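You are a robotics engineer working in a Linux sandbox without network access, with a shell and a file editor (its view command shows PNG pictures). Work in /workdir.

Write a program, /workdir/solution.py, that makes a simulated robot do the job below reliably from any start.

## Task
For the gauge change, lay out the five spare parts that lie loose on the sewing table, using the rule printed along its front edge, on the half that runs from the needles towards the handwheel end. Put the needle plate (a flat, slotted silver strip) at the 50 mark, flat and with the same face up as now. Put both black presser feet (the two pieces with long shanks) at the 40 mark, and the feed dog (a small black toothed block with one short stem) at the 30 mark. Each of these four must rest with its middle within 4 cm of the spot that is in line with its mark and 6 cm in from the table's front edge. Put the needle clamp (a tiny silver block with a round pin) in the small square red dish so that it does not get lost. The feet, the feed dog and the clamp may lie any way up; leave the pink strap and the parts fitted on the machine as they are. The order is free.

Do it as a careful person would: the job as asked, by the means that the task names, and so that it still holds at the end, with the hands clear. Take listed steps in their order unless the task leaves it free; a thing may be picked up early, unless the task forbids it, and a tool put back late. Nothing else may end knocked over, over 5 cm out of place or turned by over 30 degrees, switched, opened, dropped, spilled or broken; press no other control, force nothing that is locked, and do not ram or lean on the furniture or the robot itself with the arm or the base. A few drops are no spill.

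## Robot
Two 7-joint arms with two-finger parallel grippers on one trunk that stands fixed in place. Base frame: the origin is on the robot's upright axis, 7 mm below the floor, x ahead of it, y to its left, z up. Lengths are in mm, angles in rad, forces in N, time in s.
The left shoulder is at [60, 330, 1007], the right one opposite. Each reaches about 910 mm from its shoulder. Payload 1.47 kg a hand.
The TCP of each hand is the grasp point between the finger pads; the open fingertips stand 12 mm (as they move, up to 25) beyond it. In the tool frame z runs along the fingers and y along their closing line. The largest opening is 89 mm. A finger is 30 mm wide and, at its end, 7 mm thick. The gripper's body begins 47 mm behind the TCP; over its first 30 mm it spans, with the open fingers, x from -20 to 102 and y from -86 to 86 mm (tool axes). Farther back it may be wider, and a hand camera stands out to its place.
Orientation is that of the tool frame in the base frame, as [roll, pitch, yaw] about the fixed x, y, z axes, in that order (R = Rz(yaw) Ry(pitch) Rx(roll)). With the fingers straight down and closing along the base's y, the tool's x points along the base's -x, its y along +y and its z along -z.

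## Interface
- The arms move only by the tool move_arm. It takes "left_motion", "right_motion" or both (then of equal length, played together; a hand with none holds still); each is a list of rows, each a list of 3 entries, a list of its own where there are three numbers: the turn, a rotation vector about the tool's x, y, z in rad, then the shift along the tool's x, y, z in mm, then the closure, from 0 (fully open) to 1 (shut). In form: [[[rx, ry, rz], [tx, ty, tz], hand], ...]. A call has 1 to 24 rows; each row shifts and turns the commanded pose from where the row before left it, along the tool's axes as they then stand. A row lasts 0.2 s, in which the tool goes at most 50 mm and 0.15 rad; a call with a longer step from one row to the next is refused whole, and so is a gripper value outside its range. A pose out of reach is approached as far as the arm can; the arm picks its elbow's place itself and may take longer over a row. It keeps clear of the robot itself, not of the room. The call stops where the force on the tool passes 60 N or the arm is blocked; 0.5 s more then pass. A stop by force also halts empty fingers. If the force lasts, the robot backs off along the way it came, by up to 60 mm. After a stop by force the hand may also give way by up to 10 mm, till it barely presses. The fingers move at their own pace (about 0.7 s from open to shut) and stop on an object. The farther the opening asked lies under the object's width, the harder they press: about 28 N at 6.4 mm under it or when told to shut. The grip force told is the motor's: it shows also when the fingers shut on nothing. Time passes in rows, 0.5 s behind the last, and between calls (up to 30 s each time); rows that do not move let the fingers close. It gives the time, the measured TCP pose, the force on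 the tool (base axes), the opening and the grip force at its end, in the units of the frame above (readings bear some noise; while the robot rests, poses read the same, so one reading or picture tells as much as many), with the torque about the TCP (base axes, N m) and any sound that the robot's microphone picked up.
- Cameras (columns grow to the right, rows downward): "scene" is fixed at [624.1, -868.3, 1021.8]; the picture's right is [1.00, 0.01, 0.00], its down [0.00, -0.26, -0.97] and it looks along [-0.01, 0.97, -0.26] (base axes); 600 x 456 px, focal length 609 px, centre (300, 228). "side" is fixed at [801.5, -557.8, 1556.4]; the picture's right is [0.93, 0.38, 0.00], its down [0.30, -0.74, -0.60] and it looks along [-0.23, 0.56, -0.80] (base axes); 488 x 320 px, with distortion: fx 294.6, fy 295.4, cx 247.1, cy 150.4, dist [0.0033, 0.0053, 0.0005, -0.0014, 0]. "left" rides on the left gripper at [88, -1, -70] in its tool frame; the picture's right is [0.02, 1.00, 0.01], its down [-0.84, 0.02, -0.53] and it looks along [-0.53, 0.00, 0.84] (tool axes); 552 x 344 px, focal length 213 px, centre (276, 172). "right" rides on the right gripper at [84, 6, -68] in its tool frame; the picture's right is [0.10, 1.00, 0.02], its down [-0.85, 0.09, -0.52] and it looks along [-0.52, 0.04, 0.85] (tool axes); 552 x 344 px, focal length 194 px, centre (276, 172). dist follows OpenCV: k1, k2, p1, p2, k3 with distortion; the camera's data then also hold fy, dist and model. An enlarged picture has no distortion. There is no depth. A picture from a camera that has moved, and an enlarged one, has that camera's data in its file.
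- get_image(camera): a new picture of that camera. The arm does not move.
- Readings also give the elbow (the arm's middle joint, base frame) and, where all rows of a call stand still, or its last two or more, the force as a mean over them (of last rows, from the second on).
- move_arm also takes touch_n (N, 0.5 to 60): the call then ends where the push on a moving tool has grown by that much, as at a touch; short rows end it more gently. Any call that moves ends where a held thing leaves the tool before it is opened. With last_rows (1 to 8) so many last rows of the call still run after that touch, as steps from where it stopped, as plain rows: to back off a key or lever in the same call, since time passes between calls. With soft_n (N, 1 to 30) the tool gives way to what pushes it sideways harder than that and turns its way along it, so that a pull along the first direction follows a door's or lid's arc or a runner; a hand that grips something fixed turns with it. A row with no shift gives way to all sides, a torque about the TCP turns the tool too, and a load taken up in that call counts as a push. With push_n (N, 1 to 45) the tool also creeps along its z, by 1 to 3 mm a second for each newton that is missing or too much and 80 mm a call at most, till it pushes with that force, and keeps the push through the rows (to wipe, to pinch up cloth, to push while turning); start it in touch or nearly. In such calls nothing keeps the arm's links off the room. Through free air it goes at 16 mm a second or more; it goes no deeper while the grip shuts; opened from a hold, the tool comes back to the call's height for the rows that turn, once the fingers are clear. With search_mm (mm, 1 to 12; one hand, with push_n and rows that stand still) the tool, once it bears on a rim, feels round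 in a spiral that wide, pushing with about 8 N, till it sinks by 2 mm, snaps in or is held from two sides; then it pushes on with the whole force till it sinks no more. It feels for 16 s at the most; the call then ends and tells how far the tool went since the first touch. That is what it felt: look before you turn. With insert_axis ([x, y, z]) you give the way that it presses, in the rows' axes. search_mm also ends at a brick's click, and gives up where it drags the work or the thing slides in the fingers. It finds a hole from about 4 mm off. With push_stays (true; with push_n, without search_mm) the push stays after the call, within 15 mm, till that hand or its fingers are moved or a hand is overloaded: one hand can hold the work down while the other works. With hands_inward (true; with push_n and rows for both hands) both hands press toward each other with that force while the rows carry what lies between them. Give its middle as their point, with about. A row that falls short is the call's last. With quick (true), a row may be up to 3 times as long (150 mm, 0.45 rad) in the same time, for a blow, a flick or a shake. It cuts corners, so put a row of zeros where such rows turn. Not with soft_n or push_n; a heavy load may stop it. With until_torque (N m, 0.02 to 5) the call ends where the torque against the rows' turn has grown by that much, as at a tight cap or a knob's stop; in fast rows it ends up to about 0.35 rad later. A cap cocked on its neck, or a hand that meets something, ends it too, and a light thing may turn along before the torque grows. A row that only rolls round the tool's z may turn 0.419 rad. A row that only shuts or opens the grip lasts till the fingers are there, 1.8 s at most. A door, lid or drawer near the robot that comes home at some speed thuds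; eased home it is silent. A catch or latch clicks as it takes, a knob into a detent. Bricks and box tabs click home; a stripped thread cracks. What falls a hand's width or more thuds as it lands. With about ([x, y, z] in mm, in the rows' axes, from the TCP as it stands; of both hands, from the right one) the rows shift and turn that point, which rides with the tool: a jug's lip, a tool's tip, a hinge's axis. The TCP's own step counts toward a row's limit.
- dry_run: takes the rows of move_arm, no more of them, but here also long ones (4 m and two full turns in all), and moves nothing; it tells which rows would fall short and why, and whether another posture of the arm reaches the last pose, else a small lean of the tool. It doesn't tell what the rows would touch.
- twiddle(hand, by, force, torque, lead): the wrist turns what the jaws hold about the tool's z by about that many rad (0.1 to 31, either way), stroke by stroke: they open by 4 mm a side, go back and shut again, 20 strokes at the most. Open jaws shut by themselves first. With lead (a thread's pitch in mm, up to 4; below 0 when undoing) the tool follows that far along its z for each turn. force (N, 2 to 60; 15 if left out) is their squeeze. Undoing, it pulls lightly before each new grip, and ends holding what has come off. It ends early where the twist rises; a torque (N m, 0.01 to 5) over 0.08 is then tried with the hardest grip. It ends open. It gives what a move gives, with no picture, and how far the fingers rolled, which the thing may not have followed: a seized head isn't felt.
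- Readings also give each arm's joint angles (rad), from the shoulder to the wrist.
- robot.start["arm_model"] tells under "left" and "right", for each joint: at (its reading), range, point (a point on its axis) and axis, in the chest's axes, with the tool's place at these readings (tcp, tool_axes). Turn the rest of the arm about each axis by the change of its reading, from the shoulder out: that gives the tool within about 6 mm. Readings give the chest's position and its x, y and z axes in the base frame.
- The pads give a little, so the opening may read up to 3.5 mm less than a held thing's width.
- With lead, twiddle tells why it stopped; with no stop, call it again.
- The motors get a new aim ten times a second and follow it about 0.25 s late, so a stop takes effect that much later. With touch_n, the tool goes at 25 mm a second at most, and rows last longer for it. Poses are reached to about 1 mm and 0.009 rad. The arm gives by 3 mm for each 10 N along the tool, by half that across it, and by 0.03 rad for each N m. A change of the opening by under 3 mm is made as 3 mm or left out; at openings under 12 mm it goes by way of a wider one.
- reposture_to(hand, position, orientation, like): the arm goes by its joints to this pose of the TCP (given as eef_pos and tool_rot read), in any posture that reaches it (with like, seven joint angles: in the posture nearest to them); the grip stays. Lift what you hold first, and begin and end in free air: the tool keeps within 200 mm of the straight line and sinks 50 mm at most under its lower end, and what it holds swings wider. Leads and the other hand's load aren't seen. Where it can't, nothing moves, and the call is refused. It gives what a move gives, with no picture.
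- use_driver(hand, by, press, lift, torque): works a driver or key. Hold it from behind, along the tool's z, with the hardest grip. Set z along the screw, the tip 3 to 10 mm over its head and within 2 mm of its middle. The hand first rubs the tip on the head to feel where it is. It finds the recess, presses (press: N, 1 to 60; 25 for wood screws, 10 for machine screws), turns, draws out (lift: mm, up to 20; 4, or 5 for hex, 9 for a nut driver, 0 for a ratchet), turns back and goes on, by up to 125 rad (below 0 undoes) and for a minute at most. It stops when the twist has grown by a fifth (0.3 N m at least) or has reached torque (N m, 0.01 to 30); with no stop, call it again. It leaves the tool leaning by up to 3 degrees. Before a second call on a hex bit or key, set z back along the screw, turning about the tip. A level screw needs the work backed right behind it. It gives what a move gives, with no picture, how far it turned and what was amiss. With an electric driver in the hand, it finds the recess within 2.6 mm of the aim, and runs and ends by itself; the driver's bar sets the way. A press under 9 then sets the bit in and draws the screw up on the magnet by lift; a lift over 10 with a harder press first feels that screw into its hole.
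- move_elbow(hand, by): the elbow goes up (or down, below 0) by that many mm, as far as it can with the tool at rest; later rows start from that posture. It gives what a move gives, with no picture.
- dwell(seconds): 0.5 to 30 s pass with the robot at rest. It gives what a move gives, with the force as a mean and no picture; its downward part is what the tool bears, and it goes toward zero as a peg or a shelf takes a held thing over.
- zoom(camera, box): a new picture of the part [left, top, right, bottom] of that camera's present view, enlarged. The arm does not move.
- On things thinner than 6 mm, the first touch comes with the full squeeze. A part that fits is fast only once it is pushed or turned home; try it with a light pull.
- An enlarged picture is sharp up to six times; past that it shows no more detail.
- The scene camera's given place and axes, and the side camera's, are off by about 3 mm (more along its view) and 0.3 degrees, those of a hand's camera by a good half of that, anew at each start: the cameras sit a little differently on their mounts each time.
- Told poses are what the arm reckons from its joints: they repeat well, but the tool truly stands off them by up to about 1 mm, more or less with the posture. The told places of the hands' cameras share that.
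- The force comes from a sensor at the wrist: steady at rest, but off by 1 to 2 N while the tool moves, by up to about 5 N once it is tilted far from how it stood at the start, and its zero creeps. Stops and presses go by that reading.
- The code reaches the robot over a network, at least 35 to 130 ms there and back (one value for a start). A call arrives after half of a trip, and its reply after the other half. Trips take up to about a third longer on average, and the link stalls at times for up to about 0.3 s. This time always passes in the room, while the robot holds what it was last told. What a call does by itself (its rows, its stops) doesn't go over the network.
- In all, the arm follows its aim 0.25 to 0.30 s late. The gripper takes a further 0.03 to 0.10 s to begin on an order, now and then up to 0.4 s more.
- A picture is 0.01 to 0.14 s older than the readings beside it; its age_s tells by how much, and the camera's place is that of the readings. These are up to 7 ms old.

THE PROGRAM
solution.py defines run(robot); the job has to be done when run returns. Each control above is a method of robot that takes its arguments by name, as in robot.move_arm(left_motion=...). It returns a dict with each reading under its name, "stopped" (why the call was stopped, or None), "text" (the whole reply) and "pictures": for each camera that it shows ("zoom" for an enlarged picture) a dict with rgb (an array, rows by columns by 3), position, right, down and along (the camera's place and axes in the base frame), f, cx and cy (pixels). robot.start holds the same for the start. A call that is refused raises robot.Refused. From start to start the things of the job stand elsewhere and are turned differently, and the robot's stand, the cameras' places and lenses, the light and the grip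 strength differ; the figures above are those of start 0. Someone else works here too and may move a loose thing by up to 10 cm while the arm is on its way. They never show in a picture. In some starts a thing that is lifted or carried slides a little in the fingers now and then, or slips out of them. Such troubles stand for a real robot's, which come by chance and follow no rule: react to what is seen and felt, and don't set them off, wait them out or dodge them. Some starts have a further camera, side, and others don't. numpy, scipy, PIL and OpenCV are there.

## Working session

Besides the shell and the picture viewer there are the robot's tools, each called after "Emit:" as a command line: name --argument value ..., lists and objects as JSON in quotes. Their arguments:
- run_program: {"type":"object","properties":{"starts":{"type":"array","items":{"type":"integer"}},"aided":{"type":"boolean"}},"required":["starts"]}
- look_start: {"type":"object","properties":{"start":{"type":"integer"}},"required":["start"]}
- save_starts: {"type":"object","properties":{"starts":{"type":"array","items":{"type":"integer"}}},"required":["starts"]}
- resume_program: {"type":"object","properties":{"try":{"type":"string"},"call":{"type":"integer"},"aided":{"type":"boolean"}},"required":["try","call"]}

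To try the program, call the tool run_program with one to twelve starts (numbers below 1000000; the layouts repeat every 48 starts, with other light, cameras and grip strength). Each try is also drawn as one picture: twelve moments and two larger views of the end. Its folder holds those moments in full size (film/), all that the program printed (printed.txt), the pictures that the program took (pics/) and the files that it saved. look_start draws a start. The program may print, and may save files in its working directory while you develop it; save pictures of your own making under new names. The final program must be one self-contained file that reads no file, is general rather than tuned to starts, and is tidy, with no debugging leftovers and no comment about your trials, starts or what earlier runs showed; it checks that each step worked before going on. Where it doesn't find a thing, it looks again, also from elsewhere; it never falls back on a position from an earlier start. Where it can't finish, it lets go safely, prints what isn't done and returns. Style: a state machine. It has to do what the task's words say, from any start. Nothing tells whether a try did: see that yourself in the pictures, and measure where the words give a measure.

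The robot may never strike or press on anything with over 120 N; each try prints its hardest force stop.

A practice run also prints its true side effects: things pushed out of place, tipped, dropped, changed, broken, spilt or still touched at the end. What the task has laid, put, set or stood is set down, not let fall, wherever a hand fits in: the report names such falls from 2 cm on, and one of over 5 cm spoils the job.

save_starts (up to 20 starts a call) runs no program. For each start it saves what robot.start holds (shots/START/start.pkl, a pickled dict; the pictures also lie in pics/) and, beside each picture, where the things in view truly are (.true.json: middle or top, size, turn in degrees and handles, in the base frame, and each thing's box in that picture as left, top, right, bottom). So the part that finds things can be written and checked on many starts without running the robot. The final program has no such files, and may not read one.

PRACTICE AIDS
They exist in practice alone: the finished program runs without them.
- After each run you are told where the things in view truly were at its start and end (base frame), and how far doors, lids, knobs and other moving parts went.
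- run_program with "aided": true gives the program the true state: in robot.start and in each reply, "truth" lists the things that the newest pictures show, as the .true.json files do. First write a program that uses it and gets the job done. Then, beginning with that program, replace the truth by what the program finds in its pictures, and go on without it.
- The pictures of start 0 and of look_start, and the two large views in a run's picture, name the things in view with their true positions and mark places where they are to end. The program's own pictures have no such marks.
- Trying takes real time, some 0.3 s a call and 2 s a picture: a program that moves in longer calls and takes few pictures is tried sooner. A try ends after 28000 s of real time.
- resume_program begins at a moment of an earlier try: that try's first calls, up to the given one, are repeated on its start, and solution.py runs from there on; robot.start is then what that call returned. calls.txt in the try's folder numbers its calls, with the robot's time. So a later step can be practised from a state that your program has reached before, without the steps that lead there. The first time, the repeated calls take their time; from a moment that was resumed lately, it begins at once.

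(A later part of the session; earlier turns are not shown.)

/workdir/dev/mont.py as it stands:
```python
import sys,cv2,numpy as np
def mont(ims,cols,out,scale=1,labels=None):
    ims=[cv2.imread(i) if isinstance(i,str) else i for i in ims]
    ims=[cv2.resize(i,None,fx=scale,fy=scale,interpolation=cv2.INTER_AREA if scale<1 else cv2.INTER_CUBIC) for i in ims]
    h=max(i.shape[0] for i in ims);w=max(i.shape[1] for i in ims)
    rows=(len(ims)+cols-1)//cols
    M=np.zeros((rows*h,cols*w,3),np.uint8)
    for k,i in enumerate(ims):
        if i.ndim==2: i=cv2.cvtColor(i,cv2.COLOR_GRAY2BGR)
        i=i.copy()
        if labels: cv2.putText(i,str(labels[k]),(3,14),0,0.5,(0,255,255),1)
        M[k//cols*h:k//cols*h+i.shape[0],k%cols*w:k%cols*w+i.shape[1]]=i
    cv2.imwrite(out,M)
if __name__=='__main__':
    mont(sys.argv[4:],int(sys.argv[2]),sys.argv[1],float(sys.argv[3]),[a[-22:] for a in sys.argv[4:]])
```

```bash
cd /workdir && cat src/30_vision.py
```

```text
from scipy import optimize

PIXEL = 0.5
VIEW_HEIGHT = 4.0
TAGS, TAG_V = range(100, 700, 100), -21.0
BED = np.array([[-112.0, 55.0], [410.0, 235.0]])
BED_HEIGHT, STRAP_HEIGHT, DISH_FLOOR, DISH_RIM = 4.0, 5.0, 4.0, 11.0
PLATE, OUTER, INNER, DOG, CLAMP, DISH = ("needle plate", "outer presser foot", "inner presser foot",
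                                         "feed dog", "needle clamp", "red dish")
HEIGHTS = {PLATE: 3.0, OUTER: 30.0, INNER: 23.0, DOG: 12.0, CLAMP: 7.0, DISH: DISH_RIM}
BLACK_SIZES = {OUTER: ((55, 0), (110, 40)), INNER: ((0, 0), (38, 17)), DOG: ((40, 23), (47, 40))}
Thing = namedtuple("Thing", "middle angle points score")


def turned(points, angle):
    c, s = np.cos(angle), np.sin(angle)
    return np.asarray(points, float) @ np.array([[c, s], [-s, c]])


def rectangle(x0, x1, y0, y1):
    return np.array([[x0, y0], [x1, y0], [x1, y1], [x0, y1]], float)


PLATE_SHAPE = [rectangle(-32.5, 32.5, -10.5, 10.5), rectangle(-17, 17, 1.2, 5.7), rectangle(-17, 17, -5.7, -1.2)]
CLAMP_SHAPE = [np.array([(-11.3, -8.2), (-2.6, -8.2), (-2.6, -1.9), (11.3, -1.9),
                         (11.3, 1.9), (-2.6, 1.9), (-2.6, 8.2), (-11.3, 8.2)])]
OUTLINES = {PLATE: (PLATE_SHAPE, 3.0, 0.01, np.radians(np.arange(0, 180, 3))),
            CLAMP: (CLAMP_SHAPE, 4.5, 0.02, np.radians(np.arange(0, 360, 6)))}


def along_sides(polygons):
    """Points about a millimetre apart on the polygons' sides, and whether their side runs along x."""
    points, lengthwise = [], []
    for polygon in polygons:
        for start, side in zip(polygon, np.roll(polygon, -1, axis=0) - polygon):
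            count = int(np.linalg.norm(side)) + 1
            points += [start + side * (i + 0.5) / count for i in range(count)]
            lengthwise += [abs(side[0]) > abs(side[1])] * count
    return np.array(points), np.array(lengthwise)


def disc(diameter):
    size = int(diameter / PIXEL) | 1
    return cv2.getStructuringElement(cv2.MORPH_ELLIPSE, (size, size))


def morph(mask, operation, diameter):
    border = int(diameter / PIXEL / 2) + 1
    result = cv2.morphologyEx(np.pad(mask.astype(np.uint8), border), operation, disc(diameter))
    return result[border:-border, border:-border] > 0


def blobs(mask, least_area):
    count, labels, stats, _ = cv2.connectedComponentsWithStats(mask.astype(np.uint8))
    return [labels == i for i in range(1, count) if stats[i, cv2.CC_STAT_AREA] * PIXEL ** 2 >= least_area]


class TopView:
    """A picture redrawn as a map of the table: columns along u, rows along v."""

    def __init__(self, table, picture, centre, half):
        self.table, self.picture, self.scale = table, picture, table.scale
        self.eye = table.from_base(picture["position"])
        self.corner = np.subtract(centre, half)
        grid = level_grid(*(low + np.arange(0, 2 * h, PIXEL) for low, h in zip(self.corner, half)), VIEW_HEIGHT)
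        self.uv = grid[..., :2]
        fineness = PIXEL * picture["f"] / np.linalg.norm(self.eye - [*centre, 0])
        rgb = cv2.GaussianBlur(picture["rgb"].astype(np.float32), (0, 0), 0.4 * fineness)
        colour, inside = sample(picture, rgb, table.to_base(grid))
        self.seen = inside & (sample(picture, picture["hidden"], table.to_base(grid))[0] == 0)
        self.colour = colour / white_of(colour[self.seen] if self.seen.any() else colour)
        self.grey = self.colour.mean(-1)
        u, v = np.moveaxis(self.uv / self.scale, -1, 0)
        machine = (v > 105) & (u > -60) | (v > 74) & (u > 255) & (u < 470)
        self.top = (v > EDGE_V + 4) & ~machine
        self.bed = ((self.uv > BED[0] * self.scale) & (self.uv < BED[1] * self.scale)).all(-1)
        self.pink, self.red = warm_masks(self.colour)
        self.silvery = self.seen & (self.colour[..., 1] > 0.78 * self.colour[..., 0]) & (self.grey > 0.28)

    def at_height(self, uv, height):
        """Where points of the map really are if they lie at that height."""
        return self.eye[:2] + (uv - self.eye[:2]) * (self.eye[2] - height) / (self.eye[2] - VIEW_HEIGHT)

    def lookup(self, image, uv):
        return ndimage.map_coordinates(image, ((uv - self.corner) / PIXEL).T[::-1], order=1, output=float)

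    def shows(self, uv):
        return bool((self.lookup(self.seen, uv) > 0.5).all())

    def whole(self, blob):
        grown = morph(blob, cv2.MORPH_DILATE, 3)
        return self.seen[grown].all() and grown[1:-1, 1:-1].sum() == grown.sum()

    def covered(self, things, margin):
        mask = np.zeros(self.seen.shape, np.uint8)
        for thing in things:
            cv2.fillConvexPoly(mask, cv2.convexHull(((thing.points - self.corner) / PIXEL).astype(np.int32)), 1)
        return morph(mask, cv2.MORPH_DILATE, 2 * margin)


def find_tags(view):
    """The rule's number tags in view, as {nominal distance from the needles: place on the map}."""
    fine, half = 8, np.array([16, 23])
    canvas = np.ones((2 * half[::-1] + 1) * fine, np.float32)
    ink = [[(0, -23), (6, -19), (6, -11.3), (-6, -11.3), (-6, -19)], rectangle(-1, 1, -30.5, -23.5),
           rectangle(-5.3, -4.7, -30.5, -23.5), rectangle(4.7, 5.3, -30.5, -23.5)]
    digits = rectangle(-4, 4, -18.5, -13)
    for shape, shade in [(shape, 0.0) for shape in ink] + [(digits, 0.4)]:
        pixels = (np.subtract(shape, (0, TAG_V)) * view.scale / PIXEL + half + 0.5) * fine
        cv2.fillConvexPoly(canvas, pixels.astype(np.int32), shade)
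    template = cv2.resize(canvas, None, fx=1 / fine, fy=1 / fine, interpolation=cv2.INTER_AREA)
    likeness = cv2.matchTemplate(cv2.GaussianBlur(view.grey, (0, 0), 1.3), cv2.GaussianBlur(template, (0, 0), 1.5),
                                 cv2.TM_CCOEFF_NORMED)
    likeness = np.pad(likeness, half[::-1, None]) * morph(view.seen, cv2.MORPH_ERODE, 22)
    tags = {}
    for mark in TAGS:
        near = likeness * (np.abs(view.uv - np.multiply((mark, TAG_V), view.scale)) < (35, 20)).all(-1)
        if near.max() > 0.75:
            weight = np.maximum(near - 0.9 * near.max(), 0)
            tags[mark] = np.tensordot(weight, view.uv, 2) / weight.sum()
    return tags


def find_strap(view):
    """Mask of the strap: its pink band with the dark cloth on both sides."""
    pink = morph(view.pink & (np.abs(view.uv[..., 0] + 20) < 70), cv2.MORPH_OPEN, 4)
    beside = cv2.dilate(pink.astype(np.uint8), np.ones((9, int(64 * view.scale / PIXEL)), np.uint8)) > 0
    cloth = morph(morph(pink | beside & (view.grey < 0.4), cv2.MORPH_CLOSE, 3), cv2.MORPH_OPEN, 6)
    return ndimage.binary_propagation(pink, mask=cloth)


def find_black(view, strap):
    """Mask of black things; whatever runs on along the table, like the bed's joint, is left out."""
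    bare = cv2.morphologyEx(cv2.blur(view.grey, (9, 1)), cv2.MORPH_CLOSE, np.ones((1, int(90 / PIXEL) | 1), np.uint8))
    black = (view.grey < 0.52 * np.minimum(bare, 1.05)) & view.top & view.seen
    return black & ~morph(strap | morph(view.red, cv2.MORPH_OPEN, 3), cv2.MORPH_DILATE, 4)


def split_known(view, blob, known):
    """Parts a blob in two where it shows a known part, unmoved, with something else against it."""
    for thing in known:
        inside = view.covered([thing], 2)
        rest = blobs(morph(blob & ~inside, cv2.MORPH_OPEN, 6), 220)
        if rest and view.lookup(blob, thing.points).mean() > 0.85:
            return [blob & inside, *rest]
    return [blob]


def outline_points(views, masks):
    """A part's points from both views, at the height where the two overlap best."""
    options = [np.vstack([view.at_height(view.uv[mask][::4], height) for view, mask in zip(views, masks)])
               for height in range(4, 24, 3)]
    return min(options, key=lambda points: np.ptp(points[:, 0]) / np.ptp(points[:, 1]))


def find_black_parts(views, blacks, known, last_seen):
    """The feet and the feed dog, told apart by their length and breadth and by where they lay before."""
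    view, scale, black = views[0], views[0].scale, np.any(blacks, axis=0)
    deep = np.any([(other.grey < 0.36) & other.seen for other in views], axis=0)
    known = [known[name] for name in BLACK_SIZES if name in known]
    things, costs = [], []
    for blob in sum((split_known(view, blob, known) for blob in blobs(morph(black, cv2.MORPH_CLOSE, 4), 150)), []):
        body = morph(blob, cv2.MORPH_OPEN, 3)
        if not any(other.whole(blob) for other in views) or (body & deep).sum() * PIXEL ** 2 < 50:
            continue
        solid = np.mean([other.at_height(view.uv[body], 10) for other in views], axis=0)
        axis = np.linalg.eigh(np.cov(solid.T))[1][:, 1]
        reach = (solid - solid.mean(0)) @ axis
        if (reach ** 3).sum() < 0:
            axis, reach = -axis, -reach
        middle = solid.mean(0) + axis * (reach.max() + reach.min()) / 2
        breadth = 2 * PIXEL * ndimage.distance_transform_edt(ndimage.binary_fill_holes(body)).max()
        size = np.array([np.ptp(reach), breadth]) / scale
        log('black', middle, size, (body & black).sum() * (PIXEL / scale) ** 2, (body & deep).sum() * PIXEL ** 2)
        if size[0] < 110:
            points = outline_points(views, [blob & mask for mask in blacks])
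            things.append(Thing(middle, np.arctan2(axis[1], axis[0]), points, (body & black).sum() * PIXEL ** 2))
            costs.append([np.linalg.norm(size - np.clip(size, *limits))
                          + 3 * (np.linalg.norm(middle - last_seen.get(name, middle)) > 20)
                          for name, limits in BLACK_SIZES.items()])
    rows, columns = optimize.linear_sum_assignment(np.reshape(costs, (-1, len(BLACK_SIZES))))
    return {list(BLACK_SIZES)[column]: things[row] for row, column in zip(rows, columns)}


def match_outline(view, name, allowed, ignored, angles=None):
    """The best fit of a flat shape to the edges in view, whichever side of them is the brighter.

    The lengthwise and the crosswise sides must both find support, so a lone line scores nothing.
    """
    shape, height, contrast, every_angle = OUTLINES[name]
    dy, dx = np.gradient(np.log(cv2.GaussianBlur(view.grey, (0, 0), 0.7) + 0.15))
    slope = (dx + 1j * dy) * morph(view.seen & ~ignored, cv2.MORPH_ERODE, 3)
    edges = ndimage.gaussian_filter(slope ** 2, 0.8) / (ndimage.gaussian_filter(abs(slope) ** 2, 0.8) + contrast ** 2)
    edges = [edges.real.astype(np.float32), edges.imag.astype(np.float32)]
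    size = view.scale * (view.eye[2] - VIEW_HEIGHT) / (view.eye[2] - height)
    points, lengthwise = along_sides([polygon * size for polygon in shape])
    groups = [(points[lengthwise], -1.0), (points[~lengthwise], 1.0)]
    radius = int(np.linalg.norm(points, axis=1).max() / PIXEL) + 2

    def misfit(pose):
        supports = [sign * heading(2 * pose[2]) @ [view.lookup(edge, pose[:2] + turned(group, pose[2])).mean()
                                                   for edge in edges] for group, sign in groups]
        return -np.sqrt(np.maximum(supports, 0).prod())

    guesses = []
    for angle in every_angle if angles is None else angles:
        aligned = cv2.addWeighted(edges[0], np.cos(2 * angle), edges[1], np.sin(2 * angle), 0)
        score = allowed
        for group, sign in groups:
            columns, rows = (np.rint(turned(group, angle) / PIXEL).astype(int) + radius).T
            kernel = np.zeros((2 * radius + 1,) * 2, np.float32)
            np.add.at(kernel, (rows, columns), sign / len(group))
            score = score * np.maximum(cv2.filter2D(aligned, -1, kernel, borderType=cv2.BORDER_CONSTANT), 0)
        guesses.append((score.max(), *view.uv.reshape(-1, 2)[score.argmax()], angle))
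    spread = np.vstack([np.zeros(3), np.diag([0.5, 0.5, 0.03])])
    fits = [optimize.minimize(misfit, guess[1:], method="Nelder-Mead",
                              options=dict(initial_simplex=guess[1:] + spread, xatol=0.005, fatol=0.001))
            for guess in sorted(guesses)[-4:]]
    best = min(fits, key=lambda fit: fit.fun)
    return Thing(view.at_height(best.x[:2], height), best.x[2],
                 view.at_height(best.x[:2] + turned(points, best.x[2]), height), -best.fun)


def find_silver(views, name, trust, ignored):
    """The plate or the clamp: the better of its two fits, or their mean where they agree."""
    fits = [match_outline(view, name, trust ** 2, mask) for view, mask in zip(views, ignored)]
    fits = [fit._replace(score=fit.score * views[0].lookup(trust, fit.middle[None])[0]) for fit in fits]
    other, best = sorted(fits, key=lambda fit: fit.score)
    log('scores', name[7:], best.score, best.middle, other.score, other.middle)
    shift = (other.middle - best.middle) / 2
    if np.linalg.norm(shift) < 2 and other.score > 0.7 * best.score:
        return best._replace(middle=best.middle + shift, points=best.points + shift)
    return best


def find_clamp(views, ground, ignored):
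    """On the coloured ground of strap and dish the clamp is a grey patch; elsewhere only its outline shows."""
    view = views[0]
    metal = blobs(morph(ground & view.top & views[0].silvery & views[1].silvery, cv2.MORPH_OPEN, 2), 30)
    log('metal', [blob.sum() * PIXEL ** 2 for blob in metal])
    if metal:
        return find_silver(views, CLAMP, 1.0 * morph(max(metal, key=np.sum), cv2.MORPH_DILATE, 14), ignored)
    clamp = find_silver(views, CLAMP, (view.top & ~ground) * np.where(view.bed, 0.8, 1.0),
                        [mask | ground for mask in ignored])
    return clamp if clamp.score > 0.43 else None


def find_things(views, known, last_seen):
    """All things of the job that lie wholly in one of two views of the same patch, and the strap's points."""
    view = views[0]
    straps = [find_strap(other) for other in views]
    blacks = [find_black(other, strap) for other, strap in zip(views, straps)]
    found = find_black_parts(views, blacks, known, last_seen)
    ignored = [ndimage.binary_propagation(morph(black & (other.grey < 0.3), cv2.MORPH_OPEN, 4), mask=black)
               | view.covered(found.values(), 1) for other, black in zip(views, blacks)]
    strap = morph(np.any(straps, axis=0), cv2.MORPH_CLOSE, 24)
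    plate = find_silver(views, PLATE, 1.0 * view.top, ignored)
    if plate.score > 0.52:
        found[PLATE] = plate
        ignored = [mask | view.covered([plate], 1) for mask in ignored]
    found[DISH] = dish = find_dish(views[0]) or find_dish(views[1])
    ground = morph(strap | view.covered([dish] if dish else [], 0), cv2.MORPH_ERODE, 5)
    found[CLAMP] = find_clamp(views, ground, ignored)
    return ({name: thing for name, thing in found.items()
             if thing and any(other.shows(thing.points) for other in views)}, view.uv[strap & view.top])


def find_dish(view, known=None):
    """The red dish, from a fit of an open square box to the outline of the red area."""
    red = morph(view.red & view.seen, cv2.MORPH_OPEN, 3)
    directions = heading(np.arange(24) * np.pi / 12)
    square = rectangle(-1, 1, -1, 1)
    for blob in sorted(blobs(morph(red, cv2.MORPH_CLOSE, 6), 1500), key=np.sum, reverse=True):
        uv = view.uv[blob]
        extent = (uv @ directions).max(0)
        free = view.lookup(morph(view.seen, cv2.MORPH_ERODE, 7), uv[(uv @ directions).argmax(0)]) > 0.5

        def misfit(x):
            outline = []
            for height, half in ((0, x[3] - 1.5), (x[4], x[3])):
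                spread = (view.eye[2] - VIEW_HEIGHT) / (view.eye[2] - height)
                corners = view.eye[:2] + (x[:2] + turned(square * (half - 8), x[2]) - view.eye[:2]) * spread
                outline.append((corners @ directions).max(0) + 8 * spread)
            excess = np.max(outline, axis=0) - extent
            size = 3 * (x[3] - known.score) if known else 0.2 * (x[3] - 38)
            return np.append(np.where(free, excess, np.minimum(excess, 0)), (size, 0.5 * (x[4] - DISH_RIM)))

        fit = min((optimize.least_squares(misfit, [*uv.mean(0), angle, 38, DISH_RIM], loss="soft_l1")
                   for angle in (0, 0.5, 1)), key=lambda result: result.cost)
        log('dish',fit.x,fit.cost,free.sum())
        if 28 < fit.x[3] < 52 and fit.cost < (300 if known else 50):
            points = along_sides([fit.x[:2] + turned(square * fit.x[3], fit.x[2])])[0]
            return Thing(fit.x[:2], fit.x[2], points, fit.x[3])
    return None


def still_there(view, name, thing):
    """Whether a slanting view shows the thing where it was last seen from above."""
    if name in OUTLINES:
        near = np.linalg.norm(view.uv - thing.middle, axis=-1) < 4
        fit = match_outline(view, name, near, ~view.seen, thing.angle + np.array([-0.05, 0.0, 0.05]))
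        log('still', name, fit.score, fit.middle - thing.middle, np.degrees(fit.angle - thing.angle))
        return fit.score > (0.45 if name == PLATE else 0.25)
    spreads = (view.eye[2] - VIEW_HEIGHT) / (view.eye[2] - np.array([2.0, 15.0]))
    outline = np.vstack([view.eye[:2] + (thing.points - view.eye[:2]) * spread for spread in spreads])
    dark = view.covered([thing._replace(points=outline)], 0) & (view.grey < 0.55)
    share = dark.sum() * PIXEL ** 2 / thing.score
    log('still', name, share)
    return share > 0.45
```

```bash
cd /workdir && cat src/40_plan.py
```

```text
MARKS = {PLATE: 500, OUTER: 400, INNER: 400, DOG: 300}
HOVER, RELEASE = 42.0, 7.0
Obstacle = namedtuple("Obstacle", "sides height")
Grip = namedtuple("Grip", "cost hand pose angle width opening floor")
Plan = namedtuple("Plan", "grip route place floor landed")


def obstacle(points, height):
    return Obstacle(spatial.ConvexHull(points, qhull_options="QJ").equations, height)


def distances(block, points):
    """Level distance of points from an obstacle's outline, negative inside it."""
    return (np.atleast_2d(points)[:, :2] @ block.sides[:, :2].T + block.sides[:, 2]).max(1)


def room(obstacles, points):
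    """The least distance of the points from the obstacles that stand higher than they do."""
    return min(distances(block, points[points[:, 2] < block.height - 0.1]).min(initial=99) for block in obstacles)


def low_points(gap):
    """Points on the fingers' ends and under the camera, in the tool frame."""
    half, tip = gap / 2, tip_depth(gap)
    finger = [(x, half + y, tip - max(abs(x) - 11, 0)) for x in (-15, -11, -5, 0, 5, 11, 15) for y in (0, 7)]
    finger += [(x, half + 12, tip - 7) for x in (-7, 7)] + [(x, half + 14, tip - 20) for x in (-15, 0, 15)]
    camera = [(x, y, -52) for x in (70, 110) for y in (-24, 0, 24)]
    return np.vstack([finger, np.multiply(finger, (1, -1, 1)), camera])


def on_table(table, pose, points):
    return table.from_base(pose.tcp + points @ attitude(pose.lean, pose.yaw).T)


def view_pose(table, hand, spot, height, twist=0.0):
    """A pose with the camera as nearly above the spot as can be, and how far it falls short."""
    target = table.to_base([*spot, 0])
    outward = heading(hand.bearing(target))
    yaw = table.yaw + np.pi + twist
    for short in range(0, 260, 20):
        for back, tilt in itertools.product((table.axes[1], np.append(outward, 0)), (20, 28, 36, 44)):
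            eye, lean = target + height * UP - short * back, np.radians(tilt) * outward
            axes = attitude(lean, yaw)
            pose = hand.reachable(eye - axes @ hand.eye, lean, yaw)
            sight = (target - eye) @ axes
            in_view = sight @ hand.mount["down"] > -0.42 * sight @ hand.mount["along"]
            if pose and in_view and clearance(table, pose, MAX_GAP) > 15:
                return pose, short
    return None, np.inf


def safe_route(table, start, end, gap):
    """Waypoints to the end pose that draw back from the machine as far as is needed."""
    least = min(15, clearance(table, start, gap) - 1, clearance(table, end, gap) - 1)
    for back in (0, 30, 60, 100, 150):
        away = -back * table.axes[1]
        route = [start, shifted(start, away), shifted(end, away), end] if back else [start, end]
        poses = [pose for a, b in zip(route, route[1:]) for pose in between(a, b, 15)]
        if min(clearance(table, pose, gap) for pose in poses) >= least:
            break
    return route[1:]


def pinches(name, thing):
    """Ways to pinch a thing: cost, direction of the closing line, point between the pads, width."""
    if name == PLATE:
        turns = {90: 0.0, 0: 2.0}
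    elif name == CLAMP:
        turns = {90: 0.0, 65: 1.5, -65: 1.5, **{turn: abs(turn) / 10 for turn in range(-20, 21, 5)}}
    else:
        turns = {0: 8.0, **{90 + turn: abs(turn) / 6 for turn in range(-24, 25, 6)}}
    for turn, cost in turns.items():
        angle = thing.angle + np.radians(turn)
        across, along = turned(thing.points, -angle).T
        if name in OUTLINES:
            faces = along[across < across.min() + 0.7], along[across > across.max() - 0.7]
            anchor = (max(face.min() for face in faces) + min(face.max() for face in faces)) / 2
        else:
            anchor = along.mean()
        across = across[abs(along - anchor) < 25]
        yield cost, angle, turned([(across.min() + across.max()) / 2, anchor], angle), np.ptp(across)


def grips(table, hands, name, thing, floor, obstacles, failed):
    """All grips that an arm can take without touching anything else, the best first."""
    found = []
    for cost, angle, point, width in pinches(name, thing):
        for flip, tilt in itertools.product((0, np.pi), np.radians(np.arange(-32, 33, 4))):
            yaw, side = angle + table.yaw + flip, 1 if tilt >= 0 else -1
            lean = tilt * heading(yaw)
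            # A leaning finger meets the table with one rounded corner, which must stay close to a thin part.
            lead = min(11, 0.3 * HEIGHTS[name] / (np.tan(abs(tilt)) + 1e-6))
            corner = table.to_base([*point, floor + 4]) - side * lead * np.append(heading(yaw), 0)
            tcp = corner - attitude(lean, yaw) @ (11 * side, 0, tip_depth(min(width, MAX_GAP)) - 4)
            for hand in hands:
                pose = hand.reachable(tcp, lean, yaw)
                if not pose or not hand.reachable(tcp + HOVER * UP, lean, yaw) or width > MAX_GAP - 4:
                    continue
                margins = [margin for margin in (2, 3, 4, 6) if width + 2 * margin <= MAX_GAP]
                play, margin = max((min(m, room(obstacles, on_table(table, pose, low_points(width + 2 * m)))), m)
                                   for m in margins)
                opening = width + 2 * margin
                clear = min(clearance(table, shifted(pose, h * UP), opening) for h in (0, HOVER))
                if clear > 4:
                    tight = 0.6 * max(4 - play, 0) + 2 * max(1.5 - play, 0) + 0.15 * max(14 - clear, 0)
                    tried = sum(weight * max(np.cos(yaw - other), 0) ** 20 for other, weight in failed)
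                    total = cost + tight + tried + abs(tilt) * (8 if name == PLATE else 4)
                    found.append(Grip(total, hand, pose, angle, width, opening, floor))
    return sorted(found, key=lambda grip: grip.cost)


def carry_route(table, grip, start, place, load, obstacles, least_lift):
    """Poses that carry the load low over the table and over what is in the way; None if there are none."""
    body = np.vstack([load, low_points(grip.width)])
    inward = [on_table(table, pose, load)[:, 1].mean() for pose in (start, place)]
    for lane in (np.inf, 20, -5):
        lanes = [shifted(pose, min(lane - v, 0) * table.axes[1]) for pose, v in zip((start, place), inward)]
        corners = [start, place] if lane == np.inf else [start, *lanes, place]
        poses = [start] + [pose for a, b in zip(corners, corners[1:]) for pose in between(a, b, 15)]
        lifts = []
        for pose in poses:
            points = on_table(table, pose, body)
            lifts.append(max(least_lift, *(block.height + 4 - points[distances(block, points) < 2, 2].min(initial=99)
                                           for block in obstacles)))
        poses = [shifted(pose, lift * UP) for pose, lift in zip(poses, ndimage.maximum_filter1d(lifts, 5))]
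        if all(grip.hand.reachable(*pose, slack=True) and clearance(table, pose, grip.opening) > 4 for pose in poses):
            return [shifted(start, 8 * UP)] + poses
    return None


def plan_move(table, grip, thing, draw, goal, obstacles):
    """Carries a grip on to the first of the spots where the hand can set the thing down; or None."""
    load = table.to_base(np.column_stack([thing.points, np.full(len(thing.points), grip.floor)]))
    axes = attitude(grip.pose.lean, grip.pose.yaw)
    load = (load[spatial.ConvexHull(thing.points).vertices] - grip.pose.tcp) @ axes
    middle = (table.to_base([*thing.middle, grip.floor]) - grip.pose.tcp) @ axes
    body = np.vstack([load, low_points(min(grip.width + RELEASE, MAX_GAP))])
    turns = np.radians(sorted(range(-150, 151, 10), key=abs))
    spots, floor, least_room = goal
    for extra, spot, turn in itertools.product((0.0, 0.1, 0.2, 0.3) if floor else (0.0,), spots, turns):
        target, yaw = table.to_base([*spot, floor]), grip.pose.yaw + turn
        lean = turned(grip.pose.lean, turn) + extra * heading(grip.hand.bearing(target))
        place = grip.hand.reachable(target - attitude(lean, yaw) @ middle, lean, yaw)
        if not place or abs(place.yaw - yaw) > 1 or not grip.hand.reachable(place.tcp + HOVER * UP, lean, yaw):
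            continue
        points = on_table(table, place, body)
        if room(obstacles, points) < least_room or points[-6:, 2].min() < 10:
            continue
        if min(clearance(table, shifted(place, h * UP), grip.opening) for h in (0, HOVER)) < 8:
            continue
        route = carry_route(table, grip, shifted(grip.pose, draw), place, load, obstacles, 15.0 if floor else 8.0)
        if route:
            landed = Thing(np.array(spot), thing.angle + turn, spot + turned(thing.points - thing.middle, turn), 0.0)
            return Plan(grip, route, place, floor, landed)
    return None
```

```bash
cd /workdir && cat src/50_job.py dev/wrap.py
```

```text
ORDER = (PLATE, OUTER, INNER, DOG, CLAMP)
MAX_TRIES = 7
TOLERANCE = 32.0
WIDE, CLOSE = (140, 85), (80, 58)
SIDESTEP = 45.0


class GiveUp(Exception):
    """The job can't go on."""


class Job:
    """The state machine. Each state is a method that returns the next state."""

    def __init__(self, robot):
        self.robot = robot
        self.hands = [Hand(robot, name) for name in HANDS]
        self.hand = None
        self.table = None
        self.level = None
        self.things = {}
        self.last_seen = {}
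        self.strap = {}
        self.tries = dict.fromkeys(ORDER, 0)
        self.failed = {name: [] for name in ORDER}
        self.part = self.plan = None
        self.verified = False

    def run(self):
        state = self.find_table
        try:
            while state:
                log('STATE', state.__name__, self.part)
                state = state()
        except (GiveUp, self.robot.Refused) as trouble:
            print(f"Stopped: {trouble}")
            log('STOPPED', trouble)
            self.let_go()
        left = [name for name in ORDER if not self.in_place(name)]
        print("Not done: " + ", ".join(left) if left else "All five parts are laid out.")

    # States

    def find_table(self):
        pictures = [self.robot.start["pictures"][name] for name in ("scene", *HANDS)]
        for turn in (0.6, 0.6, 0.6, None):
            self.table = rough_table(pictures)
            if self.table:
                for hand in self.hands:
                    self.park(hand)
                return self.read_rule
            if turn is None:
                raise GiveUp("the sewing table isn't in sight")
            for hand in self.hands:
                pose = shifted(hand.pose, (-30, 0, 30))
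                hand.move([pose._replace(yaw=pose.yaw + (turn if hand.name == "left" else -turn))])
            pictures = [self.robot.get_image(camera=name)["pictures"][name] for name in ("scene", *HANDS)]

    def read_rule(self):
        """Fits the table frame, and each hand camera's true place, to the rule's tags seen from two sides."""
        sightings = []
        for twists in ((-0.9, 0.9), (0.5, -0.5)):
            for hand in self.hands:
                spots = [np.multiply((mark, TAG_V), self.table.scale) for mark in (150, 250, 350, 450, 550)]
                spots.sort(key=lambda spot: np.linalg.norm(self.table.to_base([*spot, 0]) - hand.shoulder))
                for spot, twist in zip(spots, twists):
                    pose, _ = view_pose(self.table, hand, spot, 200, twist)
                    if pose:
                        self.use(hand)
                        self.travel(hand, pose)
                        view = self.view(spot, (170, 35))
                        for mark, uv in find_tags(view).items():
                            told = view.picture["position"] - hand.axes @ hand.eye_error
                            ray = self.table.to_base([*uv, VIEW_HEIGHT]) - view.picture["position"]
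                            sightings.append((mark, self.hands.index(hand), hand.axes, told, ray))
            if len(sightings) >= 7 and len({sighting[0] for sighting in sightings}) >= 3:
                table, errors, misfit = fit_rule(self.table, sightings)
                log('rule', [(s[0], s[1]) for s in sightings], errors, misfit, table.origin, np.degrees(table.yaw), '%.4f' % table.scale)
                if misfit < 1.5:
                    self.table = table
                    for hand, error in zip(self.hands, errors):
                        hand.eye_error = error
                    return self.survey
        raise GiveUp("the rule can't be read")

    def survey(self):
        for u in (400, 150):
            self.look((u * self.table.scale, 12), WIDE)
        return self.choose

    def choose(self):
        for name in ORDER:
            if not self.in_place(name) and self.tries[name] < MAX_TRIES:
                self.part = name
                self.tries[name] += 1
                return self.inspect
        return self.withdraw if self.verified else self.verify

    def inspect(self):
        if self.part == CLAMP and not self.locate(DISH) or not self.locate(self.part):
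            self.tries[self.part] += 2
            if self.part != INNER or not self.locate(OUTER):
                return self.choose
            # An inner foot that is nowhere to be seen lies in the outer one; moving that again parts them.
            self.part = OUTER
            return self.make_plan
        return self.choose if self.in_place(self.part) else self.make_plan

    def make_plan(self):
        thing = self.things[self.part]
        self.plan = self.best_plan(grips(self.table, self.hands, self.part, thing, self.floor_at(thing.middle),
                                         self.obstacles(), self.failed[self.part]))
        if self.plan:
            return self.approach
        self.tries[self.part] += 2
        return self.choose

    def approach(self):
        grip, thing = self.plan.grip, self.things[self.part]
        self.use(grip.hand)
        self.hand.opening = grip.opening
        if not self.travel(self.hand, shifted(grip.pose, HOVER * UP)):
            self.failed[self.part].append((grip.pose.yaw, 4.0))
            return self.choose
        return self.grasp if still_there(self.view(thing.middle, (45, 45)), self.part, thing) else self.choose

    def grasp(self):
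        grip, hand = self.plan.grip, self.hand
        self.verified = False
        reach = max(tip_depth(grip.width) - tip_depth(grip.opening), 0)
        height = self.lower(shifted(grip.pose, -reach * UP))
        log('touch', height, self.level)
        expected = 4.5 if self.level is None else self.level + {PLATE: 1.8, CLAMP: 3.2}.get(self.part, 5.0)
        if height < expected + 0.5 * len(self.failed[self.part]):
            rise = reach + (0.2 if self.part in OUTLINES else 1.0)
            if rise > 0.8:
                hand.move([shifted(hand.pose, rise * UP)])
            if hand.squeeze(grip.width, firm=self.part != PLATE):
                if grip.floor == 0 and self.level is None:
                    self.level = height
                return self.carry
        self.failed[self.part] += [(grip.pose.yaw, 1.5), (grip.pose.yaw + np.pi, 1.5)]
        hand.set_opening(grip.opening)
        self.rise()
        return self.choose

    def carry(self):
        hand, route = self.hand, self.plan.route
        level = (self.level or 0.0) * UP
        lifted = shifted(hand.pose, 7 * UP)
        if hand.move([lifted, shifted(route[0], level)], step=3) and hand.holds:
            if hand.move([shifted(pose, level) for pose in route[1:]], step=20) and hand.holds:
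                return self.aim_at_dish if self.plan.floor else self.set_down
        return self.recover

    def aim_at_dish(self):
        """The dish may have been moved since it was seen; follows it with the clamp in hand."""
        dish = self.things[DISH]
        seen = find_dish(self.view(dish.middle, (170, 170)), dish)
        log('aim', seen and seen.middle - dish.middle)
        if seen and np.linalg.norm(seen.middle - dish.middle) < 12:
            return self.set_down
        self.tries[CLAMP] += 1
        del self.things[DISH]
        if seen and self.tries[CLAMP] < MAX_TRIES:
            self.things[DISH], self.last_seen[DISH] = seen, seen.middle
        self.things[CLAMP] = self.plan.landed
        self.plan = self.best_plan([self.plan.grip._replace(pose=self.plan.place, floor=self.plan.floor)])
        return self.carry if self.plan else self.recover

    def set_down(self):
        hand = self.hand
        height = self.lower(self.plan.place)
        log('setdown', height)
        hand.set_opening(max(hand.gap, self.plan.grip.width if self.part in OUTLINES else 0) + RELEASE)
        self.rise()
        self.last_seen[self.part] = self.plan.landed.middle
        source = self.things.pop(self.part).middle
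        if self.part == OUTER and INNER not in self.things:
            self.last_seen[INNER] = source
            self.look(source, CLOSE)
        self.locate(self.part)
        return self.choose

    def recover(self):
        """After a slip or a stop on the way: frees the hand and looks for the part again."""
        self.last_seen[self.part] = on_table(self.table, self.hand.pose, np.array([0, 0, 25.0]))[:2]
        del self.things[self.part]
        self.let_go()
        return self.choose

    def verify(self):
        if DISH in self.last_seen:
            self.look(self.last_seen[DISH], (85, 85))
        self.look((400 * self.table.scale, 5), (150, 65))
        self.verified = True
        return self.choose

    def withdraw(self):
        self.use(None)

    # Looking

    def view(self, centre, half):
        corners = self.table.to_base(np.column_stack([centre + rectangle(-1, 1, -1, 1) * half, np.zeros(4)]))
        picture = self.hand.photograph(corners)
        record(self, picture, centre, half)
        return TopView(self.table, picture, centre, half)

    def look(self, spot, half, height=210, twist=0.0):
        """Looks down on a patch of the table and brings what is known of it up to date.

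        It takes two pictures, since from one place a shiny face can look just like the table.
        """
        choices = []
        for hand in self.hands:
            poses, shorts = zip(*(view_pose(self.table, hand, np.add(spot, (side, 0)), height, twist)
                                  for side in (-SIDESTEP, SIDESTEP)))
            across = abs(self.table.to_base([*spot, 0])[1] - hand.shoulder[1])
            choices.append((max(shorts) + 0.15 * across + 30 * (hand is not self.hand), poses, hand))
        short, poses, hand = min(choices, key=lambda choice: choice[0])
        if short == np.inf:
            return {}
        self.use(hand)
        hand.opening = MAX_GAP
        views = []
        for pose in sorted(poses, key=lambda pose: np.linalg.norm(pose.tcp - hand.tcp)):
            self.travel(hand, pose)
            views.append(self.view(spot, half))
        found, strap = find_things(views, self.things, self.last_seen)
        log('found', {n[:8]: np.round(t.middle).tolist() for n, t in found.items()})
        self.things = {name: thing for name, thing in self.things.items()
                       if not all(view.shows(thing.middle + 1.3 * (thing.points - thing.middle)) for view in views)}
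        self.things.update(found)
        self.last_seen.update({name: thing.middle for name, thing in found.items()})
        bands = strap[:, 1] // 20
        for band in np.unique(bands):
            points = strap[bands == band]
            if len(points) > max(200, 0.5 * len(self.strap.get(band, ()))):
                self.strap[band] = points
        return found

    def locate(self, name):
        """Gets a close view of a thing, searching the table if it isn't where it was last seen."""
        scale, twist = self.table.scale, 0.35 * (self.tries[self.part] % 3 - 1)
        if name == DISH:
            stations = [((u * scale, v * scale), (210, 150), 300) for u, v in ((-260, 70), (-260, 200), (-480, 90))]
        else:
            spots = [(150, 15), (400, 10), (-60, 15)] + [(-290, 15), (-230, 150)] * (name == CLAMP)
            stations = [((u * scale, v * scale), (160, 90), 220) for u, v in spots]
        if name in self.last_seen:
            stations.sort(key=lambda station: np.linalg.norm(station[0] - self.last_seen[name]))
            stations = [None, (self.last_seen[name], (160, 110), 220)] + stations
        for station in stations:
            if station and name not in self.look(*station, twist):
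                continue
            for _ in range(2):
                spot = self.last_seen[name]
                if name not in self.look(spot, (85, 85) if name == DISH or spot[0] < -80 else CLOSE, 200, twist):
                    break
                if np.linalg.norm(self.last_seen[name] - spot) < 15:
                    return True
            if self.in_place(name):
                return True
        return False

    # What is known

    def spot_of(self, name):
        return np.array([MARKS[name] * self.table.scale, 0.0])

    def in_place(self, name):
        thing = self.things.get(name)
        if not thing:
            return False
        if name == CLAMP:
            return DISH in self.things and distances(obstacle(self.things[DISH].points, 0), thing.middle)[0] < -5
        length = np.ptp(thing.points @ heading(thing.angle)) if name in (OUTER, INNER) else 0
        ends = thing.middle + np.outer((-1, 1), heading(thing.angle)) * max(length / 2 - 20, 0)
        return np.linalg.norm(ends - self.spot_of(name), axis=1).max() < TOLERANCE

    def bed(self):
        return obstacle(rectangle(*(BED.T * self.table.scale).ravel()), BED_HEIGHT)

    def floor_at(self, uv):
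        on_strap = any(distances(obstacle(points, 0), uv)[0] < 0.5 for points in self.strap.values())
        return BED_HEIGHT * (distances(self.bed(), uv)[0] < 0) + STRAP_HEIGHT * on_strap

    def obstacles(self):
        blocks = [self.bed()] + [obstacle(points, STRAP_HEIGHT + 2) for points in self.strap.values()]
        for name, thing in self.things.items():
            if name == DISH:
                wall = rectangle(thing.score - 3, thing.score, -thing.score, thing.score)
                blocks += [obstacle(thing.middle + turned(wall, thing.angle + i * np.pi / 2), DISH_RIM + 3)
                           for i in range(4)]
            elif name != self.part:
                blocks.append(obstacle(thing.points, HEIGHTS[name] * self.table.scale))
        return blocks

    def destination(self):
        """Spots where the part may end, the best first, and the height of the surface there."""
        offsets = np.array(list(itertools.product(range(-26, 27, 4), (-12, -6, 0, 6))) + [(0, 0)], float)
        if self.part == CLAMP:
            offsets = sorted(offsets, key=np.linalg.norm) if DISH in self.things else []
            return [self.things[DISH].middle + offset * (0.5, 1) for offset in offsets], DISH_FLOOR
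        wish = np.zeros(2)
        if self.part in (OUTER, INNER):
            # The feet share a mark: the first goes to its far side, the second to the side that is free.
            other = INNER if self.part == OUTER else OUTER
            side = (self.spot_of(other) - self.things[other].middle)[0] if self.in_place(other) else 1
            wish = np.array([np.copysign(19 if self.part == OUTER else 23, side), -4.0 * (self.part == OUTER)])
        offsets = sorted(offsets, key=lambda offset: np.linalg.norm(offset - wish))
        return [self.spot_of(self.part) + offset for offset in offsets], 0.0

    def handover_spots(self):
        """Spots between the two arms where a part can be set down to be gripped anew."""
        spots = [np.array([u, 0.0]) * self.table.scale for u in range(80, 300, 20)]
        spots = [spot for spot in spots if np.linalg.norm(spot - self.things[self.part].middle) > 30]
        return sorted(spots, key=lambda spot: abs(self.table.to_base([*spot, 0])[1]))

    def best_plan(self, options):
        """The cheapest of the grips with a way to the part's place, or to a spot where it is gripped anew."""
        thing, obstacles = self.things[self.part], self.obstacles()
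        # The inner foot may lie in the outer one's fork; drawing the outer foot back along its shank frees it.
        draw = np.zeros(3)
        if self.part == OUTER and INNER not in self.things:
            draw = np.append(24 * heading(thing.angle), 4) @ self.table.axes
            obstacles.append(obstacle(thing.points, HEIGHTS[INNER] * self.table.scale))
        spots, floor = self.destination()
        least, best = np.inf, None
        for detour, goal in ((0, (spots, floor, 3)), (4, (spots, floor, -2)), (8, (self.handover_spots(), 0.0, 6))):
            for grip in options[:40]:
                if grip.cost + detour >= least:
                    break
                plan = plan_move(self.table, grip, thing, draw, goal, obstacles)
                if plan:
                    least, best = grip.cost + detour, plan
        log(*(('plan', best.grip.hand.name, 'cost', best.grip.cost, least, 'turn', np.degrees(best.grip.angle - thing.angle), 'yaw', np.degrees(best.grip.pose.yaw), np.degrees(best.place.yaw), 'lean', np.degrees(best.grip.pose.lean), np.degrees(best.place.lean), 'w', best.grip.width, best.grip.opening, 'to', best.landed.middle, 'lift', max(p.tcp[2] for p in best.route) - best.grip.pose.tcp[2]) if best else ('NOPLAN', len(options))))
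        return best

    # Moving

    def travel(self, hand, pose):
        """Moves through free air; True if the hand arrived."""
        if not hand.move(safe_route(self.table, hand.pose, pose, max(hand.gap, hand.opening))):
            raise GiveUp(f"the {hand.name} arm was stopped on its way")
        for _ in range(2):
            now = hand.pose
            if np.linalg.norm(now.tcp - pose.tcp) < 3 and abs(now.yaw - pose.yaw) + abs(now.lean - pose.lean).sum() < 0.04:
                return True
            log('SHORT', now.tcp - pose.tcp, np.degrees(now.yaw - pose.yaw), np.degrees(now.lean - pose.lean))
            hand.move([pose])
        return False

    def park(self, hand):
        side = np.sign(hand.shoulder[1])
        place = self.table.from_base([430, 480 * side, 0])
        place[1:] = min(place[1], -200), 230
        tcp = self.table.to_base(place)
        self.travel(hand, Pose(tcp, np.zeros(2), hand.bearing(tcp) + np.pi))
        hand.unwind()

    def use(self, hand):
        """Makes a hand the working one; the other waits off the table."""
        if self.hand not in (None, hand):
            self.park(self.hand)
        self.hand = hand

    def lower(self, pose):
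        """Sinks through the pose till the hand touches; gives the height above the pose at which it did."""
        hand, level = self.hand, self.level or 0.0
        height = np.inf
        for _ in range(3):
            before = hand.tcp[2] - pose.tcp[2]
            heights = [h for h in level + np.arange(6, -8, -1.2) if h < before]
            hand.move([shifted(pose, h * UP) for h in heights], step=5, touch_n=2.5)
            height = hand.tcp[2] - pose.tcp[2]
            if height < level + 1.5 or before - height < 1:
                break
        return height

    def rise(self):
        self.hand.move([shifted(self.hand.pose, HOVER * UP)], step=12)

    def let_go(self):
        """Sets down what the hand still holds where it is, and lifts the hand clear."""
        hand = self.hand
        if hand and hand.holds:
            above = on_table(self.table, hand.pose, low_points(hand.gap))[:, 2].min()
            self.lower(shifted(hand.pose, -above * UP))
            hand.set_opening(hand.gap + RELEASE)
        if hand:
            self.rise()


def fit_rule(table, sightings):
    """The table frame and the cameras' mounting errors that best explain the tags, and the misfit in mm."""
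    guess = np.array([*table.origin, table.yaw, table.scale, *np.zeros(6)])
    doubt = np.array([15, 15, 10, 0.02, 0.04, *np.full(6, 2.0)])

    def misses(x):
        frame, errors = Table(x[:3], x[3], x[4]), x[5:].reshape(2, 3)
        result = []
        for mark, hand, axes, told, ray in sightings:
            eye = told + axes @ errors[hand]
            place = frame.from_base(eye + ray * (x[2] - eye[2]) / ray[2])
            result.append(place[:2] - np.multiply((mark, TAG_V), x[4]))
        return np.ravel(result)

    x = optimize.least_squares(lambda x: np.append(misses(x) / 0.4, (x - guess) / doubt), guess,
                               x_scale=doubt, loss="soft_l1", f_scale=2).x
    return Table(x[:3], x[3], x[4]), x[5:].reshape(2, 3), np.percentile(np.abs(misses(x)), 80)


def run(robot):
    Job(robot).run()

# ---- development wrapper ----
import pickle as _pk, time as _tm, traceback as _tb
_LOG = []
def log(*a):
    with np.printoptions(precision=1, suppress=True, linewidth=200):
        _LOG.append(' '.join(('%.2f' % x) if isinstance(x, (float,np.floating)) else str(x) for x in a))
_REC = []; _JOINTS = []
class _Spy:
    def __init__(self, robot):
        self._r = robot; self.start = robot.start; self.Refused = robot.Refused; self.n = 0
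        self.truth = {t['name']: t for t in robot.start.get('truth', [])}
    def __getattr__(self, name):
        f = getattr(self._r, name)
        def g(**kw):
            try: r = f(**kw)
            except self.Refused as e:
                log('REFUSED', name, e); raise
            self.n += 1
            if name == 'reposture_to': log('reposture', kw['hand'], np.array(kw['like']), np.array(r[kw['hand'] + '_joint angles']), r['stopped'])
            if name == 'move_arm':
                h = 'left' if 'left_motion' in kw else 'right'
                _JOINTS.append((h, r[h + '_eef_pos'], r[h + '_tool_rot'], r[h + '_joint angles']))
            for t in r.get('truth', None) or []:
                o = self.truth.get(t['name']); k = 'centre' if 'centre' in t else 'top'
                if o and k in o and ('three' in t['name'] or 'dish' in t['name'] or 'strap' in t['name']) and 'sole' not in t['name'] and 'needle screw' not in t['name'] and np.linalg.norm(np.subtract(o[k], t[k])) > 3:
                    log('     TRUE', t['name'][-18:], _uv(self, o[k]), '->', _uv(self, t[k]), 'yaw', t.get('yaw'), 'tilt', t.get('tilt'))
                if t['name'] != 'screw dish' or k == 'top': self.truth[t['name']] = t
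            if name == 'move_arm':
                h = 'left' if 'left_motion' in kw else 'right'
                extra = [l for l in r['text'].split('\n') if not l.startswith(('left_', 'right_', 'clock', 'chest')) and 'joints allow' not in l]
                log('   #%d %.0fs' % (self.n, r['clock']), h[0], len(kw[h + '_motion']), {k: v for k, v in kw.items() if 'motion' not in k} or '', r[h + '_eef_pos'], 'F', r[h + '_wrist_force'], 'g', r[h + '_finger_gap'], r[h + '_finger_force'], 'j7', np.array(r[h + '_joint angles'])[[0,1,2,6]], 'el', int(r[h+'_elbow'][2]), ' '.join(extra)[:130])
            return r
        return g
_run = run
def run(robot):
    t0 = _tm.process_time()
    try:
        spy = _Spy(robot)
        _run(spy)
        if spy.truth:
            out = []; ok = True
            for n, m in (('needle plate', 50), ('outer presser foot', 40), ('inner presser foot', 40), ('feed dog', 30), ('needle clamp', 0)):
                t, g = spy.truth.get('three eighths ' + n), spy.truth.get('%d cm mark of the table rule' % m if m else 'screw dish')
                d = np.linalg.norm(np.subtract(t['centre'], g.get('top', g.get('centre')))[:2]) if t and g else 999
                out.append('%s %.0f' % (n.split()[-1 if 'foot' not in n else 0], d)); ok &= d < (33 if m else 25) and (m != 50 or t['tilt'] < 5)
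            log('RESULT', 'OK' if ok else 'BAD', *out, 'calls', spy.n)
    except Exception:
        log(_tb.format_exc()); raise
    finally:
        log('cpu', _tm.process_time() - t0)
        open('log.txt', 'w').write('\n'.join(_LOG) + '\n')
        _pk.dump(_JOINTS, open('joints.pkl', 'wb'))
        _pk.dump(_REC, open('rec.pkl', 'wb'))
def record(job, picture, centre, half):
    import sys as _s
    tag = _s._getframe(2).f_code.co_name
    t = job.table; _TAB[:] = [t]
    log('  pic', len(_REC), tag, job.hand.name, np.array(centre, float), half, 'eye', t.from_base(picture['position']))
    _REC.append(dict(tag=tag, pic=picture, uv=np.array(centre, float), half=half, table=(t.origin, t.yaw, t.scale), hand=job.hand.name, part=job.part,
                     truth=dict(job.robot.truth), things={n: tuple(x) for n, x in job.things.items()}))
_TAB = []
def _uv(spy, p):
    return np.round(_TAB[-1].from_base(p)) if _TAB else p
```

View /workdir/start0/pics/000_side.png

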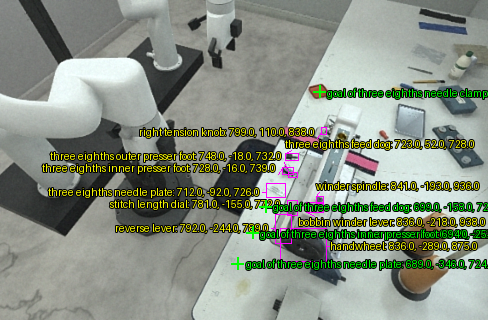

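```bash
cd /workdir && ls runs dev shots | head -150; cat dev/events.py dev/brief.sh dev/lib.py; cat dev/exp_plate.py
```

```text
dev:
brief.sh
build.sh
collect.py
crops.py
events.py
exp_plate.py
head.py
lib.py
mont.py
orth.py
show.py
t_match.py
t_pairs.py
t_rough.py
tab.py
wrap.py

runs:
003_start0
004_start0
005_start0
006_start1
006_start13
006_start15
006_start2
006_start24
006_start28
007_start0
008_start0
009_start0
009_start1
009_start2
010_start0
010_start2
010_start3
010_start4
011_start26
011_start3
011_start5
011_start6
011_start7
011_start8
012_start5
012_start6
012_start8

shots:
0
1
10
11
12
13
14
15
16
17
18
19
2
20
21
22
23
24
25
26
27
28
29
3
30
31
32
33
34
35
4
5
6
7
8
9
import sys,glob,re
for d in sorted(glob.glob('/workdir/runs/'+sys.argv[1])):
    L=open(d+'/log.txt').read().split('\n'); out=[]; part=''
    for l in L:
        w=l.split()
        if l.startswith('STATE inspect'): part=w[2][:5] if w[2]!='needle' else w[3]; out.append('| '+part.upper())
        elif l.startswith('plan'): out.append('%s c%.0f/%.0f'%(w[1][0],float(w[3]),float(w[4])))
        elif l.startswith('still'): out.append('s'+re.search(r'\d\.\d\d',l).group())
        elif l.startswith('touch'): out.append('t%.1f'%float(w[1]))
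        elif l.startswith('setdown'): out.append('d%.1f'%float(w[1]))
        elif l.startswith('aim'): out.append(re.sub(r'\s+',' ',l))
        elif l.startswith(('STATE recover','STATE verify','STATE turn_over')): out.append(w[1].upper())
        elif l.startswith(('SHORT','NOPLAN','REFUSED','STOPPED','RESULT','Traceback','NOTE')): out.append(re.sub(r'\s+',' ',l)[:80])
        elif 'left the tool' in l: out.append('left'+w[0])
        elif 'stopped in' in l and 'as much as was asked' not in l: out.append('STOP'+w[0])
        elif 'out of reach' in l: out.append('reach'+w[0])
    print(d.split('/')[-1],' '.join(out))
# brief log view
grep -v -E "^   #[0-9]+ [0-9]+s [lr] [0-9]+  \[[^a-zA-Z]*F [^a-zA-Z]*g [^a-zA-Z]*j7 [^a-zA-Z]*el [0-9]+ $|STATE (choose|make_plan|approach|carry|set_down)|  pic |the force on the tool changed" $1/log.txt | cut -c1-${2:-190}
import sys,glob,pickle,time; sys.path.insert(0,'/workdir/dev')
from mont import mont
for f in sorted(glob.glob('/workdir/src/*.py')): exec(compile(open(f).read(),f,'exec'))
np.set_printoptions(suppress=True,precision=1,linewidth=200)
def recs(pat):
    for d in sorted(glob.glob('/workdir/runs/'+pat)):
        try: R=pickle.load(open(d+'/rec.pkl','rb'))
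        except Exception: continue
        for i,r in enumerate(R):
            r['run']=d.split('/')[-1].replace('start','')+':%d'%i; yield r
VERB=False
def log(*a):
    if VERB: print('     ',*[('%.2f'%x if isinstance(x,(float,np.floating)) else x) for x in a])

def run(robot):
    job = Job(robot); job.find_table(); job.read_rule(); job.survey(); job.part = PLATE
    state = job.choose
    while not job.in_place(PLATE): state = state()
    T = job.table; hand = job.hands[1]; job.use(hand)
    def true_plate():
        t = robot.truth['three eighths needle plate']
        return T.from_base(t['centre'])[:2], np.radians(t['yaw']), t['tilt']
    for tilt, press, under in TRIALS:
        uv, yaw, _ = true_plate()
        yaw = wrap(2*(yaw + np.pi/2))/2
        width = 21*T.scale
        tilt = np.radians(tilt); lean = tilt*heading(yaw)
        corner = T.to_base([*uv, 4]) - min(11, 0.9/(np.tan(tilt)+1e-6))*np.append(heading(yaw), 0)
        tcp = corner - attitude(lean, yaw) @ (11, 0, tip_depth(width) - 4)
        pose = hand.reachable(tcp, lean, yaw, slack=True) or Pose(tcp, lean, yaw + 2*np.pi)
        hand.opening = 32
        job.travel(hand, shifted(pose, 14*UP))
        h = job.lower(pose)
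        z0 = hand.tcp[2]
        if press: hand.move([shifted(hand.pose, -press*UP)])
        hand.set_opening(width - under)
        g1, dz, f1 = hand.gap, hand.tcp[2]-z0, hand.read('finger_force')
        hand.move([shifted(hand.pose, 8*UP)], step=3)
        res = 'ok' if hand.holds else 'LIFT'
        if hand.holds:
            back = np.append(np.array([450*T.scale,-5]) - uv, 0) @ T.axes
            hand.move([shifted(hand.pose, back + s*T.axes[0]) for s in (80,-80,0)], step=20)
            res = 'ok' if hand.holds else 'CARRY'
            if hand.holds: job.lower(shifted(pose, back))
        hand.set_opening(32)
        hand.move([shifted(hand.pose, 14*UP)], step=10)
        log('NOTE t%.0f p%.1f u%.1f h%.1f g%.1f dz%.1f F%.0f' % (np.degrees(tilt), press, under, h, g1, dz, f1), res, true_plate()[2])
TRIALS=[(t,p,u) for u in (2.2,1.2,4) for p in (0,1.5) for t in (0,4,8,16)]
```

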